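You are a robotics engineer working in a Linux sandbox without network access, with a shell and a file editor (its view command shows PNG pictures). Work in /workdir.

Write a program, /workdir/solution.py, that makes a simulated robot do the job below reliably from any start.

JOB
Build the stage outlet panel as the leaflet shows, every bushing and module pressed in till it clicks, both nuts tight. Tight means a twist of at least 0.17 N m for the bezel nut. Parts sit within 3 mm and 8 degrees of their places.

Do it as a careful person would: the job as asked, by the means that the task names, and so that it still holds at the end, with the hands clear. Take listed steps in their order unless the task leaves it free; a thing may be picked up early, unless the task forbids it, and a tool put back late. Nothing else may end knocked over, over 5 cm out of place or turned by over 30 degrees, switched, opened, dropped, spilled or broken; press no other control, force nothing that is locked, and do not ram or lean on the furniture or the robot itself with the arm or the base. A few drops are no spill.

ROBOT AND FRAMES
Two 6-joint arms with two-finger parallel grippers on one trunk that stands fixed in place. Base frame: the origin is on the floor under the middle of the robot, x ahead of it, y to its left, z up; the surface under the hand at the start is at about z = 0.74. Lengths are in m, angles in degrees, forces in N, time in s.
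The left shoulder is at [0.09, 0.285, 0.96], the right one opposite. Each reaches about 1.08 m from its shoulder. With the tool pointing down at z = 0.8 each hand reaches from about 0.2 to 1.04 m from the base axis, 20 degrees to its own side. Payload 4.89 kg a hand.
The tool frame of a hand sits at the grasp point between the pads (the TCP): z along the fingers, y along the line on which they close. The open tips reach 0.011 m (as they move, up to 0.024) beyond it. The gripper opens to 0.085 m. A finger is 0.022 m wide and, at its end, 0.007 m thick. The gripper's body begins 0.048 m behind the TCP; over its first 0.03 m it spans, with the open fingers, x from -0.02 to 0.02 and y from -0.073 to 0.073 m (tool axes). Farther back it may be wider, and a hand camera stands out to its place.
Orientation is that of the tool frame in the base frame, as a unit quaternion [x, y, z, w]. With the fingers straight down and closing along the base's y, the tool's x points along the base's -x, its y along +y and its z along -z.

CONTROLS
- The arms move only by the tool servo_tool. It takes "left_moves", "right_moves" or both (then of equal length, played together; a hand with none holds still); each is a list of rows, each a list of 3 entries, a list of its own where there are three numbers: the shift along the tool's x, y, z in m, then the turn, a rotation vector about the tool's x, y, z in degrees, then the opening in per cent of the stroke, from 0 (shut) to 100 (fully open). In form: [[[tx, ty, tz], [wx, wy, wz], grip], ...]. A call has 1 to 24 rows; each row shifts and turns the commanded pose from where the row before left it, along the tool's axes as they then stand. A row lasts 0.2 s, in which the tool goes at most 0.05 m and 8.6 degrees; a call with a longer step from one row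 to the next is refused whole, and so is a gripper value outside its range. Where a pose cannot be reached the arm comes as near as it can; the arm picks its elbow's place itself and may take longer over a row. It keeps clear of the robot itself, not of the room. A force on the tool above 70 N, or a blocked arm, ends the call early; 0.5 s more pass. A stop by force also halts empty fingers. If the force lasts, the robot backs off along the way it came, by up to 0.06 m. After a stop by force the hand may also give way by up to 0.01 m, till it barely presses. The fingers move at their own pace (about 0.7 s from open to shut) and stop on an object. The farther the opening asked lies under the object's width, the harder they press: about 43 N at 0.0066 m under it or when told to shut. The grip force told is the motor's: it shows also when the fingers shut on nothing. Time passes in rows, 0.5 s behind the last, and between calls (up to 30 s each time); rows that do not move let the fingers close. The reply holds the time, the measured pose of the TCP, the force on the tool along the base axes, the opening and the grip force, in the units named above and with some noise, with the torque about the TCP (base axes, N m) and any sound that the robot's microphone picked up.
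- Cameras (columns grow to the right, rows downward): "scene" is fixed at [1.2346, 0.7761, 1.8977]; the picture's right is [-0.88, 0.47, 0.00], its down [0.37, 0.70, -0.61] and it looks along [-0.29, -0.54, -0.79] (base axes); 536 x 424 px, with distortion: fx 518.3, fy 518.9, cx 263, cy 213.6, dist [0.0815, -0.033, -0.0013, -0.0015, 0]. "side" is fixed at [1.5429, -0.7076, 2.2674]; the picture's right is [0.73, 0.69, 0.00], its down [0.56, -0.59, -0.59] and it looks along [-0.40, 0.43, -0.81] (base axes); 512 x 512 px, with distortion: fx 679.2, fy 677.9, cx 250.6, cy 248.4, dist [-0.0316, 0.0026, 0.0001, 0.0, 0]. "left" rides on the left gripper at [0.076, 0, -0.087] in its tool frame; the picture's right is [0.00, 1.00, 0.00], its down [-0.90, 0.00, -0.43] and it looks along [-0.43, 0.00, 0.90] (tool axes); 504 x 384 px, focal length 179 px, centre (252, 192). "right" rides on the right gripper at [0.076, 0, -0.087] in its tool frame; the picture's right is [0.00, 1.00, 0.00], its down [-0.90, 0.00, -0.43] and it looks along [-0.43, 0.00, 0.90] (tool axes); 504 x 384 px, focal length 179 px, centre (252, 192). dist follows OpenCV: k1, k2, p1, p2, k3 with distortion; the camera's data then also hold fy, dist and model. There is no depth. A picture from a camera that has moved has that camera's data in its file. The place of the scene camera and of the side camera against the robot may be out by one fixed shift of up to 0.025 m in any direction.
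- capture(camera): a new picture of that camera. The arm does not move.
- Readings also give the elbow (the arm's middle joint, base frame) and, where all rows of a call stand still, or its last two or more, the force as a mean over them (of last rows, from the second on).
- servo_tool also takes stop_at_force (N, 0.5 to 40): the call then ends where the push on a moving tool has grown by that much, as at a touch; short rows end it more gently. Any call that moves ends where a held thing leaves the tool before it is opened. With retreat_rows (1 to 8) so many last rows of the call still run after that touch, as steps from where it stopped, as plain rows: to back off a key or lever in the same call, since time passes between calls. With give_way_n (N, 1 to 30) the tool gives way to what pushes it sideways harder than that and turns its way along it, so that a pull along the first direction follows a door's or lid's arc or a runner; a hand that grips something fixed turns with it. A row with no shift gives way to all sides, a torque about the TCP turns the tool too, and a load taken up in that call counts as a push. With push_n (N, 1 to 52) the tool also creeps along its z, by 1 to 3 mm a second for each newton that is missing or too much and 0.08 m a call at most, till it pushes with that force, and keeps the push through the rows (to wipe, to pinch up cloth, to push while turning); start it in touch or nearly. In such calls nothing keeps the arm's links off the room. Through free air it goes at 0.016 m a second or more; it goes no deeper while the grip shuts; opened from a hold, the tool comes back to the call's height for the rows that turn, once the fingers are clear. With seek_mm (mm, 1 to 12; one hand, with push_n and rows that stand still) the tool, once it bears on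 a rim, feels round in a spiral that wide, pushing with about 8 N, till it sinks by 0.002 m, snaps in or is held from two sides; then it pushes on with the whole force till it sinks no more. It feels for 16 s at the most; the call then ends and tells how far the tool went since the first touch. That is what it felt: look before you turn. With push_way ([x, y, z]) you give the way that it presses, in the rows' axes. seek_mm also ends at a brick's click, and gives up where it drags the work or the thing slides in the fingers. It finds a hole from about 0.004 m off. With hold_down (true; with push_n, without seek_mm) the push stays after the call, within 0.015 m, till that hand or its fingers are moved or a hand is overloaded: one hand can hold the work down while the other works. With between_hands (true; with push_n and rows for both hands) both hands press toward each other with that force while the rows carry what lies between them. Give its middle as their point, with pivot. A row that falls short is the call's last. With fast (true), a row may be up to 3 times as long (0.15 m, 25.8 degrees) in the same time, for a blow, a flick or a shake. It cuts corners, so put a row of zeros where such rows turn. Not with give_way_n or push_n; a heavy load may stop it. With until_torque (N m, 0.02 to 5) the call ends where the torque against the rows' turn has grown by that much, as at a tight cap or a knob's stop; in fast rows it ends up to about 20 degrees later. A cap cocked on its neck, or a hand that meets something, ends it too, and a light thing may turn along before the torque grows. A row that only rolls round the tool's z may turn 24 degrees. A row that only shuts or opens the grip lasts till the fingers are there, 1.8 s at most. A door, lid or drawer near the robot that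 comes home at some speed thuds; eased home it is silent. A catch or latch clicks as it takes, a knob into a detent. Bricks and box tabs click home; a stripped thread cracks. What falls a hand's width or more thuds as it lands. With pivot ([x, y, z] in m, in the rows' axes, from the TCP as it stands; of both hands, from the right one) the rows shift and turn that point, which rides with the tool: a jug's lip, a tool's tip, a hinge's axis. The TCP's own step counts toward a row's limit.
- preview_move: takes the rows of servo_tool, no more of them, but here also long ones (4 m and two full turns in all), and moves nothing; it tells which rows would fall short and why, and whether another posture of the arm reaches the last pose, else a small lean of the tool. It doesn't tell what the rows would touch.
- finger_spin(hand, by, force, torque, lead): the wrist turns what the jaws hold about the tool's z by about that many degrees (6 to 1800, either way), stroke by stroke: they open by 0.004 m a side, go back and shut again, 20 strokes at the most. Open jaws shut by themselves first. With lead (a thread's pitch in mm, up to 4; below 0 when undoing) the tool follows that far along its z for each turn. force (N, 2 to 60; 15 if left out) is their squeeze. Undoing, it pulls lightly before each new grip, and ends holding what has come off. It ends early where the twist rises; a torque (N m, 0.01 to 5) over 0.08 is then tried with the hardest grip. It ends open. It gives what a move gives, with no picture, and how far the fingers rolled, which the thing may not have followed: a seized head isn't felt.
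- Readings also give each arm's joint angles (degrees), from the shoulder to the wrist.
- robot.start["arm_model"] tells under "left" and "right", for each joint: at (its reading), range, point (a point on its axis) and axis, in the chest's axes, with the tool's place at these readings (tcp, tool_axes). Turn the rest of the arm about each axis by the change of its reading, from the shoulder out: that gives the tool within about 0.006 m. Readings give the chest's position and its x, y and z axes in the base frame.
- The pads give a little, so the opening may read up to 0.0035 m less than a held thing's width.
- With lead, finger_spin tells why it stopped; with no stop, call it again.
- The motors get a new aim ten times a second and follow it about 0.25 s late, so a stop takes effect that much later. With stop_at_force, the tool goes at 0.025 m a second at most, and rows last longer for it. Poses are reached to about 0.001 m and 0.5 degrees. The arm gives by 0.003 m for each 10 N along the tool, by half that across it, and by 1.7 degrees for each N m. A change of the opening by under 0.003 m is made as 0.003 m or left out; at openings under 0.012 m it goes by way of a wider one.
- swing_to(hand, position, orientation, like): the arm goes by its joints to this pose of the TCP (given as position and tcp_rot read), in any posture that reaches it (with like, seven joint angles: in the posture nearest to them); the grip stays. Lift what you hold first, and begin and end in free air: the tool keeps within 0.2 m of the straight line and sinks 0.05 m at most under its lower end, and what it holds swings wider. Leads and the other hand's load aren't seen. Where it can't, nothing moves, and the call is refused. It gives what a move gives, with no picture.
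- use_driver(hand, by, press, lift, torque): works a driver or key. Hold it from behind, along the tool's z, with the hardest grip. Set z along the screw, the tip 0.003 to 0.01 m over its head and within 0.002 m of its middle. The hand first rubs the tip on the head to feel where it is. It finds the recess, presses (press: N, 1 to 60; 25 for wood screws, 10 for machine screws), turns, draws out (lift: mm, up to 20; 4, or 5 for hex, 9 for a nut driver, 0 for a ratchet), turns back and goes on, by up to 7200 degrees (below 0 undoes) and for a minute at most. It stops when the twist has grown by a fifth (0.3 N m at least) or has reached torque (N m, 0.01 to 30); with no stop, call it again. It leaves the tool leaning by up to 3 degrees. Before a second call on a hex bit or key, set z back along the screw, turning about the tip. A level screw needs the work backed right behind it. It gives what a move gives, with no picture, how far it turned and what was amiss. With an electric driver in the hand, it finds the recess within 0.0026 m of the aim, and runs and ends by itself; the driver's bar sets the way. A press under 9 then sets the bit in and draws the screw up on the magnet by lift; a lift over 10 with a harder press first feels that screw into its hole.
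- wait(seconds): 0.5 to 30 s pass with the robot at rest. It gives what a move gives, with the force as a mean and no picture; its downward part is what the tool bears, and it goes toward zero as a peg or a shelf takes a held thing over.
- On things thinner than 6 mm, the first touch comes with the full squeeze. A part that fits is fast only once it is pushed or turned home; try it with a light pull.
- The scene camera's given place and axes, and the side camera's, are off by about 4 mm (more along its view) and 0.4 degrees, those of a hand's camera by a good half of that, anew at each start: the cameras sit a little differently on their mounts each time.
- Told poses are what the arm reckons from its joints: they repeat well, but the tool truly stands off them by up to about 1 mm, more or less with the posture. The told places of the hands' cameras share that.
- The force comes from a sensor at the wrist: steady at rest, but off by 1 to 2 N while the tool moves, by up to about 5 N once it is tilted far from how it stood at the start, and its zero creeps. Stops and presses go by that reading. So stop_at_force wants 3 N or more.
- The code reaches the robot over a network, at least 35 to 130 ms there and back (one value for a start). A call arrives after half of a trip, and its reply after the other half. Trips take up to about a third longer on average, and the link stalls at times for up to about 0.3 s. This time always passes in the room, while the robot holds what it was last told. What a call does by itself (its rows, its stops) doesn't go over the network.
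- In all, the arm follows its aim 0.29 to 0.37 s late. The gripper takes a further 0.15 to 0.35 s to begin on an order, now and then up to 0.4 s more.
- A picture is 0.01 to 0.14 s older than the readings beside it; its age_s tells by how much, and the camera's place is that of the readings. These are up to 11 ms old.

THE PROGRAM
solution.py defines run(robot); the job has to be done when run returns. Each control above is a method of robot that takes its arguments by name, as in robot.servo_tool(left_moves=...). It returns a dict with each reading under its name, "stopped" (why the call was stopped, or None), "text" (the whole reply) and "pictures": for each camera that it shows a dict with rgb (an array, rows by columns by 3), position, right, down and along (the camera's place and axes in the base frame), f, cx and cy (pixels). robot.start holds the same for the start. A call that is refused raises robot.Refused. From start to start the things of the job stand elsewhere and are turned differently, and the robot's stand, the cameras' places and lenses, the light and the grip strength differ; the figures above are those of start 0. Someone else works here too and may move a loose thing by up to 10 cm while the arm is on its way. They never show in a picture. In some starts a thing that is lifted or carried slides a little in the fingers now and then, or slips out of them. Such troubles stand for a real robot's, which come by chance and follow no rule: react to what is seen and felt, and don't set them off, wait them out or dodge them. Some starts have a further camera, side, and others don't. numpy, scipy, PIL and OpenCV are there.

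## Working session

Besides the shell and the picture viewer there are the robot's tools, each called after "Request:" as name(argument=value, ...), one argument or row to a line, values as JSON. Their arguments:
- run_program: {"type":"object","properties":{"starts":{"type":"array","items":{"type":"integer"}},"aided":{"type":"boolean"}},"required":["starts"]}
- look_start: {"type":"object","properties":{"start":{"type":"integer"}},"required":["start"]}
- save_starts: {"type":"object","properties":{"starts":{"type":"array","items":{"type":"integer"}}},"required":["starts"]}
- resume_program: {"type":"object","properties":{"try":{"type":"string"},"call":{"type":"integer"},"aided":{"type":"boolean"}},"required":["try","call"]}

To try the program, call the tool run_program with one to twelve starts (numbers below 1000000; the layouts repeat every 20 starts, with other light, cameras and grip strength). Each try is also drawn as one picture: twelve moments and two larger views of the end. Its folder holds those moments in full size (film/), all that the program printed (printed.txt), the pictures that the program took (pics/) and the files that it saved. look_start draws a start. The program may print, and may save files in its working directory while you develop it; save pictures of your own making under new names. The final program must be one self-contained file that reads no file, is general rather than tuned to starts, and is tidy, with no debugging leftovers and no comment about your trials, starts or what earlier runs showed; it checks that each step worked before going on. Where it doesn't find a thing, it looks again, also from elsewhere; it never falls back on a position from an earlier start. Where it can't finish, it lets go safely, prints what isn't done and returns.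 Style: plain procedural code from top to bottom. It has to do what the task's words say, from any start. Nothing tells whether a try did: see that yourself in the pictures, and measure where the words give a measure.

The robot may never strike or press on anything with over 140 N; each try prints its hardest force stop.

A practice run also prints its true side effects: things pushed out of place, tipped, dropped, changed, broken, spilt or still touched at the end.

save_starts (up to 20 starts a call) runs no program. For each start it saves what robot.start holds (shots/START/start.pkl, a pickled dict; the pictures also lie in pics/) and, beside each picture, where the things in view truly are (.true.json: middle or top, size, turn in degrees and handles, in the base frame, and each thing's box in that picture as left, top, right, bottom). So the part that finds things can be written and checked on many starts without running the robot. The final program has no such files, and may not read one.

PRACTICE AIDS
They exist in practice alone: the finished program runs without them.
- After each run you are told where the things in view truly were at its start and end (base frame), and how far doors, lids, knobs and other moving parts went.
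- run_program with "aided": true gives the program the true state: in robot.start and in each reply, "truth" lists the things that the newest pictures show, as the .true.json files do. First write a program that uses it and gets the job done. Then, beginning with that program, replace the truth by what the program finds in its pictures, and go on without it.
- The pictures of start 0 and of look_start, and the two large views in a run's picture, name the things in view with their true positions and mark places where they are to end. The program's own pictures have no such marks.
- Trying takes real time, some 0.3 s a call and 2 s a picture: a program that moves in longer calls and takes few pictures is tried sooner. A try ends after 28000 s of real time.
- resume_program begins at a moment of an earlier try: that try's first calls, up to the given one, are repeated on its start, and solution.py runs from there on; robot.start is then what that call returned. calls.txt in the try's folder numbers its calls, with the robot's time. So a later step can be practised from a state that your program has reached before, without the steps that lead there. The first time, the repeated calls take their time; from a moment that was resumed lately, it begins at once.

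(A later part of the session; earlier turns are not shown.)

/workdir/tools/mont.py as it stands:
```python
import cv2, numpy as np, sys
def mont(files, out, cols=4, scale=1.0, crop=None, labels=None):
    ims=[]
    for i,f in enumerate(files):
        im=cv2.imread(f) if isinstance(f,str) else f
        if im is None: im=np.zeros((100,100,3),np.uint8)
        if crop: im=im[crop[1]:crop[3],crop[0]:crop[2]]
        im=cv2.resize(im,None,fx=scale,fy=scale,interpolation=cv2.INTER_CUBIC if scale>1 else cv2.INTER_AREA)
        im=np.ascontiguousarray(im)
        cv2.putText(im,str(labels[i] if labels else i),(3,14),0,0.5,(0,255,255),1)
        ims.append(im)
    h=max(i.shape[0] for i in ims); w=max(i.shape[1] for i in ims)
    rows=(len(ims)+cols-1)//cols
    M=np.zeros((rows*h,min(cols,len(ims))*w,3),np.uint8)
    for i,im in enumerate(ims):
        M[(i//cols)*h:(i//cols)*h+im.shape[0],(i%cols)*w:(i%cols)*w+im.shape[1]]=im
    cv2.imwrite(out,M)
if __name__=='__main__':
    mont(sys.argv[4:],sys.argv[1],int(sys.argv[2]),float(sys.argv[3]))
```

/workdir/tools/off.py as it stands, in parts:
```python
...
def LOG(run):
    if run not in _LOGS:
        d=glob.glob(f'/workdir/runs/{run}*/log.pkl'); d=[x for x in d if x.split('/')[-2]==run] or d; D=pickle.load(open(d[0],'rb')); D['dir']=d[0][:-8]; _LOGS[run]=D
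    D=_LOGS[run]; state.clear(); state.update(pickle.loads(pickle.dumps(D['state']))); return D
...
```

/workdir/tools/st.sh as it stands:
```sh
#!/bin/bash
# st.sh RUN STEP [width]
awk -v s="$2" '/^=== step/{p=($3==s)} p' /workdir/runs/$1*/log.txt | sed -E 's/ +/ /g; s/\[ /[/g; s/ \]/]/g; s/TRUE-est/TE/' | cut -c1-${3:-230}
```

Request:
resume_program(
  try="009_start0",
  call=428,
  aided=true,
)

```text
start 0: the program ran to its end; ended at 928 s after 38 calls; force stops 0; side effects: none; picture: runs/010_start0/film.png
truly, at the start (base frame, m): barrier strip middle [0.935, -0.275, 0.765], turned 90.0 degrees; barrier strip middle [0.895, -0.275, 0.765], turned 90.0 degrees; power faceplate middle [0.875, 0.294, 0.751], turned 86.0 degrees; audio faceplate middle [0.927, 0.426, 0.751], turned 122.0 degrees; data faceplate middle [0.934, 0.185, 0.751], turned 76.0 degrees; panel bezel middle [0.762, -0.283, 0.745], turned 85.0 degrees; cable bushing middle [0.682, 0.051, 0.749], turned 59.0 degrees; cable bushing middle [0.72, -0.024, 0.749], turned 120.0 degrees; cable bushing middle [0.743, 0.094, 0.749], turned 113.0 degrees; power module middle [0.732, 0.158, 0.756], turned 92.0 degrees; power module middle [0.675, 0.185, 0.756], turned 90.0 degrees; audio module middle [0.803, 0.184, 0.756], turned 108.0 degrees; audio module middle [0.769, 0.239, 0.756], turned 93.0 degrees; audio module middle [0.668, 0.261, 0.756], turned 60.0 degrees; audio module middle [0.756, 0.315, 0.756], turned 83.0 degrees; data module middle [0.819, 0.398, 0.756], turned 106.0 degrees
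truly, at the end (base frame, m): barrier strip middle [0.865, -0.03, 0.775], turned 0.0 degrees; barrier strip middle [0.865, 0.031, 0.776], turned 0.0 degrees; power faceplate middle [0.864, -0.062, 0.802], turned 90.0 degrees; audio faceplate middle [0.866, 0.001, 0.801], turned 90.0 degrees; data faceplate middle [0.864, 0.062, 0.801], turned 90.0 degrees; panel bezel middle [0.865, 0.0, 0.811], turned 90.0 degrees; cable bushing middle [0.865, 0.0, 0.757], turned 164.0 degrees; cable bushing middle [0.865, -0.062, 0.757], turned 59.0 degrees; cable bushing middle [0.865, 0.062, 0.757], turned 22.0 degrees; power module middle [0.9, -0.062, 0.795], turned 90.0 degrees; power module middle [0.828, -0.062, 0.795], turned 91.0 degrees; audio module middle [0.902, -0.014, 0.795], turned 91.0 degrees; audio module middle [0.902, 0.015, 0.795], turned 91.0 degrees; audio module middle [0.83, 0.015, 0.795], turned 90.0 degrees; audio module middle [0.83, -0.014, 0.795], turned 90.0 degrees; data module middle [0.9, 0.062, 0.795], turned 90.0 degrees
EXC Trouble('x') step 18
```

```bash
cd /workdir && tools/st.sh 010 18 600 | tail -32
```

```text
 #450 t733.4 travel r [865.1 -109.3 874.3 -0.5 -0. -0.2] e[0.2 -0.1 -0.5] F[1.1 -0.9 -0.1] T[0.12, 0.17, 0.0] op 21.1/41.9 
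 fit/check_hold nut [451] [865.2 -109.6 847.1] y-0.1 t0.3 d[0.5 0. 0. -0. 0.2 -0.] q0.95
 fit/insert box [451] [864.2 0.1 738.6] y0.0 t0.0 d[-0.6 -0.5 0. 0. 0. 0.2] q0.71
 #452 t735.6 travel r [864.1 -110.2 848.2 -0.5 -0. -0.2] e[0. -0.5 0.3] F[0.6 0. -0.3] T[0.0, 0.11, 0.01] op 21.1/41.9 
 fit/check_hold nut [453] [864. -110.1 820.9] y-0.1 t0.4 d[-0.2 0.4 -0. -0.1 0.1 -0.] q0.98
 fit/insert box [451, 453] [864. 0.5 738.6] y0.1 t0.0 d[-0.1 0.4 0. 0. 0. 0.1] q0.60
 #454 t737.1 carry_to r [864.5 -109.4 847. -0.5 0.2 0.2] e[0.3 0.3 0.1] F[0.8 0.6 -0.3] T[-0.09, 0.15, 0.01] op 21.1/42.1 
 #455 t739.0 carry_to r [864.6 -109.4 842.6 0. 0.2 0.1] e[0.4 0.3 1.7] F[-0.6 -0.6 4.] T[0.0, 0.08, -0.01] op 21.1/42.0 
 #457 t756.9 spin r [864.6 -109.4 842.1 -0.1 0.5 0.2] e[0.4 0.3 1.2] F[0.2 0.9 -0.6] T[-0.12, 0.06, 0.01] op 32.3/0.0 fingers rolled: 180.0 strokes: 3 
 #459 t786.0 spin r [864.4 -110. 841. 0.1 0.7 0.6] e[0.2 -0.3 0.1] F[0.7 -0.1 0.] T[0.02, 0.13, 0.0] op 32.3/0.0 fingers rolled: 360.0 strokes: 4 
 #461 t837.7 spin r [864.3 -110.3 839.4 0.1 1. 1.8] e[0.1 -0.6 -1.5] F[0.8 0. -0.9] T[0.01, 0.15, -0.01] op 32.3/0.0 fingers rolled: 720.0 strokes: 6 
 #463 t903.5 spin r [865.2 -110.7 836.3 -140. 1.4 1.1] e[1. -1. -4.6] F[0.6 -0.1 -0.2] T[0.01, 0.12, 0.0] op 32.3/0.0 fingers rolled: 1040.0 strokes: 7 
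 #465 t927.9 spin r [864.1 -109.8 836.5 -26. 1. 0.9] e[-0.1 -0.1 -4.4] F[-0.5 0. -1.] T[0.01, -0.05, -0.02] op 32.3/0.2 fingers rolled: 105.0 strokes: 3 stopped: the twist at the wrist rose to the torque asked for 
Traceback (most recent call last):
 File "solution.py", line 1045, in run
 (globals().get('experiment') or build)()
 ~~~~~~~~~~~~~~~~~~~~~~~~~~~~~~~~~~~~~~^^
 File "solution.py", line 984, in build
 mount("nut", box, frame((0, y, RIM + 14)))
 ~~~~~^^^^^^^^^^^^^^^^^^^^^^^^^^^^^^^^^^^^^
 File "solution.py", line 1037, in mount
 return _mount(kind,*a,**k)
 File "solution.py", line 948, in mount
 elif insert(hand, thing, base, inv(base["pose"]) @ end):
 ~~~~~~^^^^^^^^^^^^^^^^^^^^^^^^^^^^^^^^^^^^^^^^^^^^
 File "solution.py", line 918, in insert
 return screw(hand)
 File "solution.py", line 1059, in screw
 raise Trouble('x')
<run_path>.Trouble: x

END real 199s
```

```bash
cd /workdir && cat > /tmp/a.py <<'EOF'
exec(open('/workdir/tools/off.py').read())
D=LOG('010')
for r in D['log'][-10:]:
    print(r['n'],[(t['name'],t['centre'],t['tilt'],t['foot_top_z']) for t in r.get('truth',[]) if t['name'] in('panel bezel','power faceplate')])
print({k:v for k,v in D['log'][-2].items() if k not in('truth','text')})
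fs=sorted(glob.glob(D['dir']+'/pics/*.png'))[-6:]
film=sorted(glob.glob(D['dir']+'/film/*.png')); print(film)
a=cv2.imread(film[-1]); print(a.shape)
mont([fs[0],fs[-2],fs[-1]]+film[-3:],'v/a.png',3,1.2)
EOF
python3 /tmp/a.py
```

```text
457 [('power faceplate', [0.864, -0.062, 0.801], 0, [0.79, 0.813]), ('panel bezel', [0.865, 0.001, 0.805], 0, [0.8, 0.81])]
458 [('power faceplate', [0.864, -0.062, 0.801], 0, [0.79, 0.813]), ('panel bezel', [0.865, 0.001, 0.805], 0, [0.8, 0.81])]
459 [('power faceplate', [0.864, -0.062, 0.801], 0, [0.79, 0.813]), ('panel bezel', [0.865, 0.001, 0.805], 0, [0.8, 0.81])]
460 [('power faceplate', [0.864, -0.062, 0.801], 0, [0.79, 0.813]), ('panel bezel', [0.865, 0.001, 0.805], 0, [0.8, 0.81])]
461 [('power faceplate', [0.864, -0.062, 0.801], 0, [0.79, 0.813]), ('panel bezel', [0.865, 0.001, 0.805], 0, [0.8, 0.81])]
462 [('power faceplate', [0.864, -0.062, 0.801], 0, [0.79, 0.813]), ('panel bezel', [0.865, 0.001, 0.805], 0, [0.8, 0.81])]
463 [('power faceplate', [0.864, -0.062, 0.802], 0, [0.79, 0.813]), ('panel bezel', [0.865, 0.0, 0.809], 2, [0.799, 0.819])]
464 [('power faceplate', [0.864, -0.062, 0.802], 0, [0.79, 0.813]), ('panel bezel', [0.865, 0.0, 0.809], 2, [0.799, 0.819])]
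465 [('power faceplate', [0.864, -0.062, 0.802], 0, [0.79, 0.813]), ('panel bezel', [0.865, 0.0, 0.811], 4, [0.798, 0.824])]
466 [('power faceplate', [0.864, -0.062, 0.802], 0, [0.79, 0.813]), ('panel bezel', [0.865, 0.0, 0.811], 4, [0.798, 0.824])]
{'stopped': 'the twist at the wrist rose to the torque asked for', 't': 927.9, 'left_position': [0.6996, 0.4494, 1.0611], 'left_tcp_rot': [-0.002, 1.0, -0.001, -0.001], 'left_ft_force': [0.7, 1.3, -0.4], 'left_mean force': [0.62, 1.45, -0.49], 'left_wrist_torque': [-0.18, 0.11, -0.01], 'left_opening': 0.0308, 'left_grip_force': 0.2, 'left_joint angles': [-14.7, 19.1, 0.0, 79.5, 98.5, 90.0, -14.6], 'left_elbow': [0.1961, 0.4491, 1.3618], 'right_position': [0.8641, -0.1098, 0.8365], 'right_tcp_rot': [0.225, 0.974, 0.01, 0.007], 'right_ft_force': [-0.5, 0.0, -1.0], 'right_mean force': [-0.16, -0.03, -0.81], 'right_wrist_torque': [0.01, -0.05, -0.02], 'right_opening': 0.0323, 'right_grip_force': 0.2, 'right_joint angles': [11.9, 59.6, 0.0, 45.0, 105.8, 89.3, 37.9], 'right_elbow': [0.4171, -0.3371, 1.1751], 'chest position': [0.0001, -0.0001, 0.96], 'chest axes': [[1.0, 0.0, 0.0], [0.0, 1.0, 0.0], [0.0, 0.0, 1.0]], 'fingers rolled': 105.0, 'strokes': 3, 'n': 465}
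['/workdir/runs/010_start0/film/00_0s.png', '/workdir/runs/010_start0/film/01_37s.png', '/workdir/runs/010_start0/film/02_80s.png', '/workdir/runs/010_start0/film/03_116s.png', '/workdir/runs/010_start0/film/04_164s.png', '/workdir/runs/010_start0/film/05_209s.png', '/workdir/runs/010_start0/film/06_291s.png', '/workdir/runs/010_start0/film/07_365s.png', '/workdir/runs/010_start0/film/08_505s.png', '/workdir/runs/010_start0/film/09_623s.png', '/workdir/runs/010_start0/film/10_838s.png', '/workdir/runs/010_start0/film/11_928s.png']
(400, 640, 3)
```

View /workdir/v/a.png

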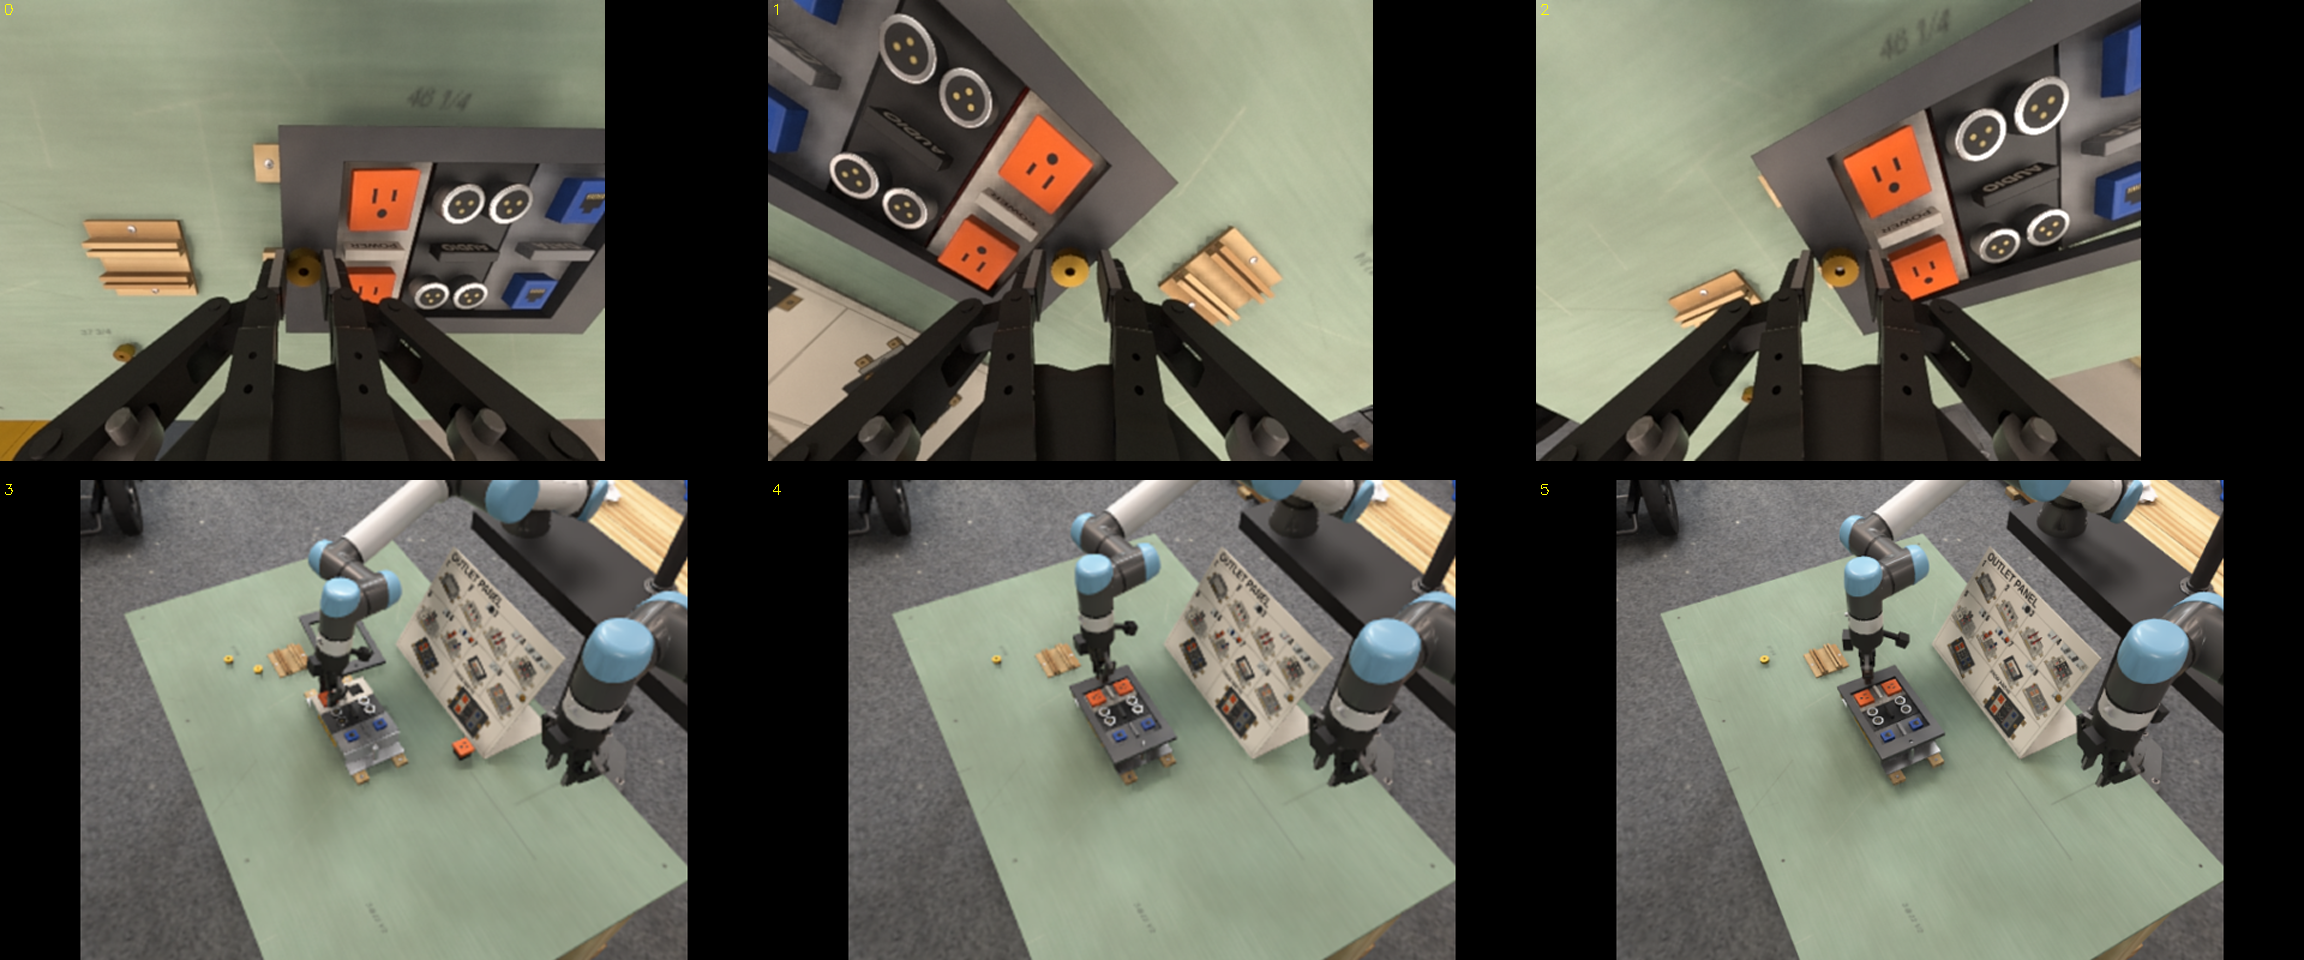

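```bash
cd /workdir && ls -la . src dev tools && wc -l src/*.py && cat src/00_head.py src/10_models.py src/20_geometry.py
```

```text
.:
total 104
drwxr-xr-x 10 agent agent  4096 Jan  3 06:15 .
drwxr-xr-x 22 root  root   4096 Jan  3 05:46 ..
-rw-r--r--  1 agent agent   293 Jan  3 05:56 cal0.pkl
-rw-r--r--  1 agent agent  4069 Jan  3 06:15 cal8.pkl
drwxr-xr-x  2 agent agent  4096 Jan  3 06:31 dev
drwxr-xr-x  2 agent agent  4096 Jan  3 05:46 pics
drwxr-xr-x 16 agent agent  4096 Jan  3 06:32 runs
drwxr-xr-x 22 agent agent  4096 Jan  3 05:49 shots
-rw-r--r--  1 agent agent 55932 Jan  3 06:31 solution.py
drwxr-xr-x  2 agent agent  4096 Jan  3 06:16 src
drwxr-xr-x  3 agent agent  4096 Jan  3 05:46 start0
drwxr-xr-x  2 agent agent  4096 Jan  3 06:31 tools
drwxr-xr-x  2 agent agent  4096 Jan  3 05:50 v

dev:
total 44
drwxr-xr-x  2 agent agent 4096 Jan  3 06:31 .
drwxr-xr-x 10 agent agent 4096 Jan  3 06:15 ..
-rw-r--r--  1 agent agent  847 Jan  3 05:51 e1.py
-rw-r--r--  1 agent agent 1891 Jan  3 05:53 e2.py
-rw-r--r--  1 agent agent  696 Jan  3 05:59 e3.py
-rw-r--r--  1 agent agent 1358 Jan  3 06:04 e4.py
-rw-r--r--  1 agent agent 1612 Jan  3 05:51 lib0.py
-rw-r--r--  1 agent agent 3640 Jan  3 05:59 lib1.py
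-rw-r--r--  1 agent agent 3982 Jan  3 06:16 log.py
-rw-r--r--  1 agent agent 1402 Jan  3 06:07 s1.py
-rw-r--r--  1 agent agent  216 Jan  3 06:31 x1.py

src:
total 72
drwxr-xr-x  2 agent agent  4096 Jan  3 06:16 .
drwxr-xr-x 10 agent agent  4096 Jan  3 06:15 ..
-rw-r--r--  1 agent agent   308 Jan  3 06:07 00_head.py
-rw-r--r--  1 agent agent  4578 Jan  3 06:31 10_models.py
-rw-r--r--  1 agent agent  3761 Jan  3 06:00 20_geometry.py
-rw-r--r--  1 agent agent  5925 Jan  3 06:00 30_fit.py
-rw-r--r--  1 agent agent  5515 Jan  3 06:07 40_arms.py
-rw-r--r--  1 agent agent  5864 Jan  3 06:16 50_finding.py
-rw-r--r--  1 agent agent  7422 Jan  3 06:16 60_planning.py
-rw-r--r--  1 agent agent 13249 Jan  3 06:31 70_steps.py

tools:
total 56
drwxr-xr-x  2 agent agent 4096 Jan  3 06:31 .
drwxr-xr-x 10 agent agent 4096 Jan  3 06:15 ..
-rw-r--r--  1 agent agent 3117 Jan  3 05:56 ba.py
-rw-r--r--  1 agent agent 2463 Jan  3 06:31 dims.py
-rw-r--r--  1 agent agent 5086 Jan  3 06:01 dv.py
-rw-r--r--  1 agent agent 1061 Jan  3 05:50 geo.py
-rw-r--r--  1 agent agent  825 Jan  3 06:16 mk.py
-rw-r--r--  1 agent agent  948 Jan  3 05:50 mont.py
-rw-r--r--  1 agent agent 5214 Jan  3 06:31 off.py
-rw-r--r--  1 agent agent 1221 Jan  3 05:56 ortho.py
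-rwxr-xr-x  1 agent agent  182 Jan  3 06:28 st.sh
-rw-r--r--  1 agent agent  974 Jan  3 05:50 truth.py
   10 src/00_head.py
   81 src/10_models.py
  100 src/20_geometry.py
  121 src/30_fit.py
  128 src/40_arms.py
  100 src/50_finding.py
  155 src/60_planning.py
  289 src/70_steps.py
  984 total
"""Builds the stage outlet panel: bushings, barrier strips, faceplates, modules, bezel and nuts.

Lengths are in millimetres and angles in degrees. Poses are 4 x 4 matrices in the base frame.
"""
import cv2
import numpy as np
from numpy.linalg import inv, norm
from scipy.spatial.transform import Rotation


# ------------------------------------------------------------------ shapes
# A model is a list of upright prisms, with z = 0 at the thing's foot. A "solid" has edges to look for and a
# "plain" one has none; a "hole" goes through the solids; a "mark" is only an outline.

def block(a, b, z0, z1, x=0.0, y=0.0, role="solid"):
    return "block", a, b, z0, z1, x, y, role


def disc(a, z0, z1, x=0.0, y=0.0, role="solid"):
    return "round", a, a, z0, z1, x, y, role


def faceplate(holes):
    lips = [block(3, 54, 0, 6, x, 0, "plain") for x in (-64, 64)]
    return [block(140, 60, 6, 10), block(7.5, 40, 10, 23)] + lips + holes


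BOTH = (-1, 1)
FLOOR, RIM, STUD_TOP = 16.0, 56.0, 78.5
MODELS = {
    "box": [block(140, 250, 13, FLOOR, role="plain"), block(140, 250, FLOOR, FLOOR, role="mark"),
            block(140, 190, RIM, RIM, role="mark"), block(132.2, 182.2, RIM, RIM, role="mark")]
    + [disc(21.5, 13, FLOOR, 0, y, "hole") for y in (-62, 0, 62)]
    + [block(4, 190, FLOOR, RIM, 68 * s, 0, "plain") for s in BOTH]
    + [block(140, 4, FLOOR, RIM, 0, 93 * s, "plain") for s in BOTH]
    + [block(6, 3, FLOOR, 48, 63 * s, 31 * t + 3.65 * u) for s in BOTH for t in BOTH for u in BOTH]
    + [disc(13, FLOOR, 59, 0, 110 * s, "plain") for s in BOTH] + [disc(5.7, 59, STUD_TOP, 0, 110 * s) for s in BOTH]
    + [block(30, 288, 0, 13, 50 * s, 0, "plain") for s in BOTH],
    "bushing": [disc(30, 8, 18), disc(20, 0, 8), disc(14.3, 0, 18, role="hole")],
    "strip": [block(129.5, 3, 0, 39.5)],
    "power plate": faceplate([block(32, 32, 6, 10, 36 * s, 0, "hole") for s in BOTH]),
    "audio plate": faceplate([disc(20.1, 6, 10, 36 * s, 14.5 * t, "hole") for s in BOTH for t in BOTH]),
    "data plate": faceplate([block(22, 18, 6, 10, 36 * s, 0, "hole") for s in BOTH]),
    "power module": [block(37.6, 37.6, 22, 32.5), block(30.8, 30.8, 0, 22), block(9.1, 2.5, 32.5, 32.5, -4.2, -5.75, "mark"),
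                     block(7.2, 2.5, 32.5, 32.5, -4.2, 5.75, "mark"), disc(5.6, 32.5, 32.5, 7, 0, "mark")],
    "audio module": [disc(24.5, 22, 32.5), disc(18.3, 0, 22), disc(18.7, 33, 33, role="mark")],
    "data module": [block(26.7, 22.7, 22, 32.5), block(20.6, 16.8, 0, 22), block(9, 12.3, 32.5, 32.5, -1.3, 0, "mark")],
    "bezel": [block(156.5, 250, 0, 10), block(120.4, 178.3, 0, 10, role="hole")]
    + [disc(7.4, 0, 10, 0, 110 * s, "hole") for s in BOTH],
    "nut": [disc(22.2, 5, 14), disc(12, 0, 5, role="plain"), disc(5.7, 0, 14, role="hole")],
    "leaflet": [block(305, 420, -8, 0, -152.5)],
    "rack": [block(90, 92, 0, 5)] + [block(90, 14, 5, 19, 0, 20 * s) for s in BOTH],
}


HALF_TURN = np.arange(-90, 90, 4)
LOOKS = {
    "leaflet": ([block(200, 420, 0, 6)], "any", (2, 4), np.arange(-30, 31, 2)),
    "box": (MODELS["box"], "pale", (15,), np.arange(-45, 46, 3)),
    "bezel": (MODELS["bezel"], "grey", (2, 10), np.arange(-90, 90, 2)),
    "strip": (MODELS["strip"], "red", (25, 42), np.arange(-90, 90, 3)),
    "power plate": (MODELS["power plate"], "pale", (7, 10), HALF_TURN),
    "data plate": (MODELS["data plate"], "grey", (7, 10), HALF_TURN),
    "audio plate": (MODELS["audio plate"], "dark", (7, 10), HALF_TURN),
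    "power module": (MODELS["power module"], "orange", (24, 32), np.arange(-45, 45, 6)),
    "data module": (MODELS["data module"], "blue", (24, 32), np.arange(-90, 90, 10)),
    "bushing": ([disc(30, 8, 18)], "dark", (9, 18), [0]),
    "audio module": (MODELS["audio module"], "grey", (24, 32), [0]),
    "nut": ([disc(22, 5, 14)], "brass", (6, 14), [0]),
}


# Where the fingers may take a thing: x, y, the pads' lowest z, the tool's yaw and the width there.
RIB = [(0, 0, 11.5, yaw, 7.5 if yaw % 180 else 40) for yaw in range(0, 360, 90)]
HOLDS = {
    "bushing": [(0, 0, 9.3, 0, 30)],
    "strip": [(0, 0, 22, yaw, 3) for yaw in (0, 180)],
    "power plate": RIB, "audio plate": RIB, "data plate": RIB,
    "power module": [(0, 0, 23.3, yaw, 38) for yaw in range(0, 360, 90)],
    "audio module": [(0, 0, 23.3, yaw, 25) for yaw in range(0, 360, 15)],
    "data module": [(0, 0, 23.3, yaw, 27 if yaw % 180 else 23) for yaw in range(0, 360, 90)],
    "bezel": [(x, 0, 1.5, yaw, 18) for x in (-69, 69) for yaw in (90, 270)],
    "nut": [(0, 0, 3, 0, 22)],
}
# The turns that leave a thing as it was.
ALIKE = {"bushing": range(0, 360, 15), "nut": range(0, 360, 15), "strip": (0, 180)}
# How far a thing goes into its place from the first touch.
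DEPTHS = {"bushing": 8, "strip": 32, "power plate": 6, "audio plate": 6, "data plate": 6, "power module": 22,
          "audio module": 22, "data module": 22, "bezel": 19, "nut": 9}


# ------------------------------------------------------------------ geometry

def frame(xyz, yaw=0.0):
    """Pose matrix of an upright thing."""
    c, s = np.cos(np.radians(yaw)), np.sin(np.radians(yaw))
    return np.array([[c, -s, 0, xyz[0]], [s, c, 0, xyz[1]], [0, 0, 1, xyz[2]], [0, 0, 0, 1.0]])


def twist(step):
    """Pose matrix of a shift and a rotation vector."""
    pose = np.eye(4)
    pose[:3, :3] = cv2.Rodrigues(np.radians(np.array(step[3:6], float)))[0]
    pose[:3, 3] = step[:3]
    return pose


def apply(pose, points):
    return np.asarray(points, float) @ pose[:3, :3].T + pose[:3, 3]


def yaw_of(pose):
    return np.degrees(np.arctan2(pose[1, 0], pose[0, 0]))


def tilt_of(pose):
    return np.degrees(np.arccos(np.clip(pose[2, 2], -1, 1)))


def wrap(angle, period=360.0):
    return (angle + period / 2) % period - period / 2


def outline(prism, step):
    """Points round a prism's cross-section, and the tangents there."""
    shape, a, b, _, _, x, y, _ = prism
    if shape == "round":
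        t = np.linspace(0, 2 * np.pi, max(8, int(np.pi * a / step)), endpoint=False)
        return np.c_[x + a / 2 * np.cos(t), y + a / 2 * np.sin(t)], np.c_[-np.sin(t), np.cos(t)]
    corners = np.array([[a, -b], [a, b], [-a, b], [-a, -b], [a, -b]]) / 2 + [x, y]
    points, tangents = [], []
    for p, q in zip(corners, corners[1:]):
        n = max(1, int(norm(q - p) / step))
        points.append(p + (q - p) * (np.arange(n)[:, None] + 0.5) / n)
        tangents.append(np.tile((q - p) / norm(q - p), (n, 1)))
    return np.vstack(points), np.vstack(tangents)


def crossing(prism, starts, ways, grow):
    """Where rays enter and leave a prism, as fractions of their length."""
    shape, a, b, z0, z1, x, y, _ = prism
    p = starts - [x, y, (z0 + z1) / 2]
    half = np.array([a, b, z1 - z0]) / 2 + grow
    ways = np.where(abs(ways) < 1e-9, 1e-9, ways)
    near, far = (-half * np.sign(ways) - p) / ways, (half * np.sign(ways) - p) / ways
    if shape == "round":
        square = (ways[:, :2] ** 2).sum(1)
        middle = -(p[:, :2] * ways[:, :2]).sum(1) / square
        reach = middle ** 2 - ((p[:, :2] ** 2).sum(1) - half[0] ** 2) / square
        reach = np.sign(reach) * np.sqrt(abs(reach))
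        near[:, 0], far[:, 0] = middle - reach, middle + reach
    return np.maximum(near.max(1), 0), np.minimum(far.min(1), 1)


def hidden(model, pose, points, eye, grow=-0.05):
    """Which points a thing hides from the eye."""
    back = inv(pose)
    starts = apply(back, points)
    ways = apply(back, eye) - starts
    holes = [crossing(p, starts, ways, [-grow, -grow, abs(grow) + 0.1]) for p in model if p[7] == "hole"]
    covered = np.zeros(len(points), bool)
    for prism in model:
        if prism[7] in ("solid", "plain"):
            enter, leave = crossing(prism, starts, ways, grow)
            hit = enter < leave
            for opens, closes in holes:
                hit &= ~((opens <= enter) & (closes >= leave))
            covered |= hit
    return covered


def prism_distance(prism, points):
    shape, a, b, z0, z1, x, y, _ = prism
    p = points - [x, y, (z0 + z1) / 2]
    if shape == "round":
        out = np.c_[np.hypot(p[:, 0], p[:, 1]) - a / 2, abs(p[:, 2]) - (z1 - z0) / 2]
    else:
        out = abs(p) - np.array([a, b, z1 - z0]) / 2
    return norm(np.maximum(out, 0), axis=1) + np.minimum(out.max(1), 0)


def distance(model, pose, points):
    """Signed distance of points from a thing."""
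    local = apply(inv(pose), points)
    gap = np.min([prism_distance(p, local) for p in model if p[7] in ("solid", "plain")], axis=0)
    for p in model:
        if p[7] == "hole":
            gap = np.maximum(gap, -prism_distance(p[:3] + (p[3] - 10, p[4] + 10) + p[5:], local))
    return gap
```

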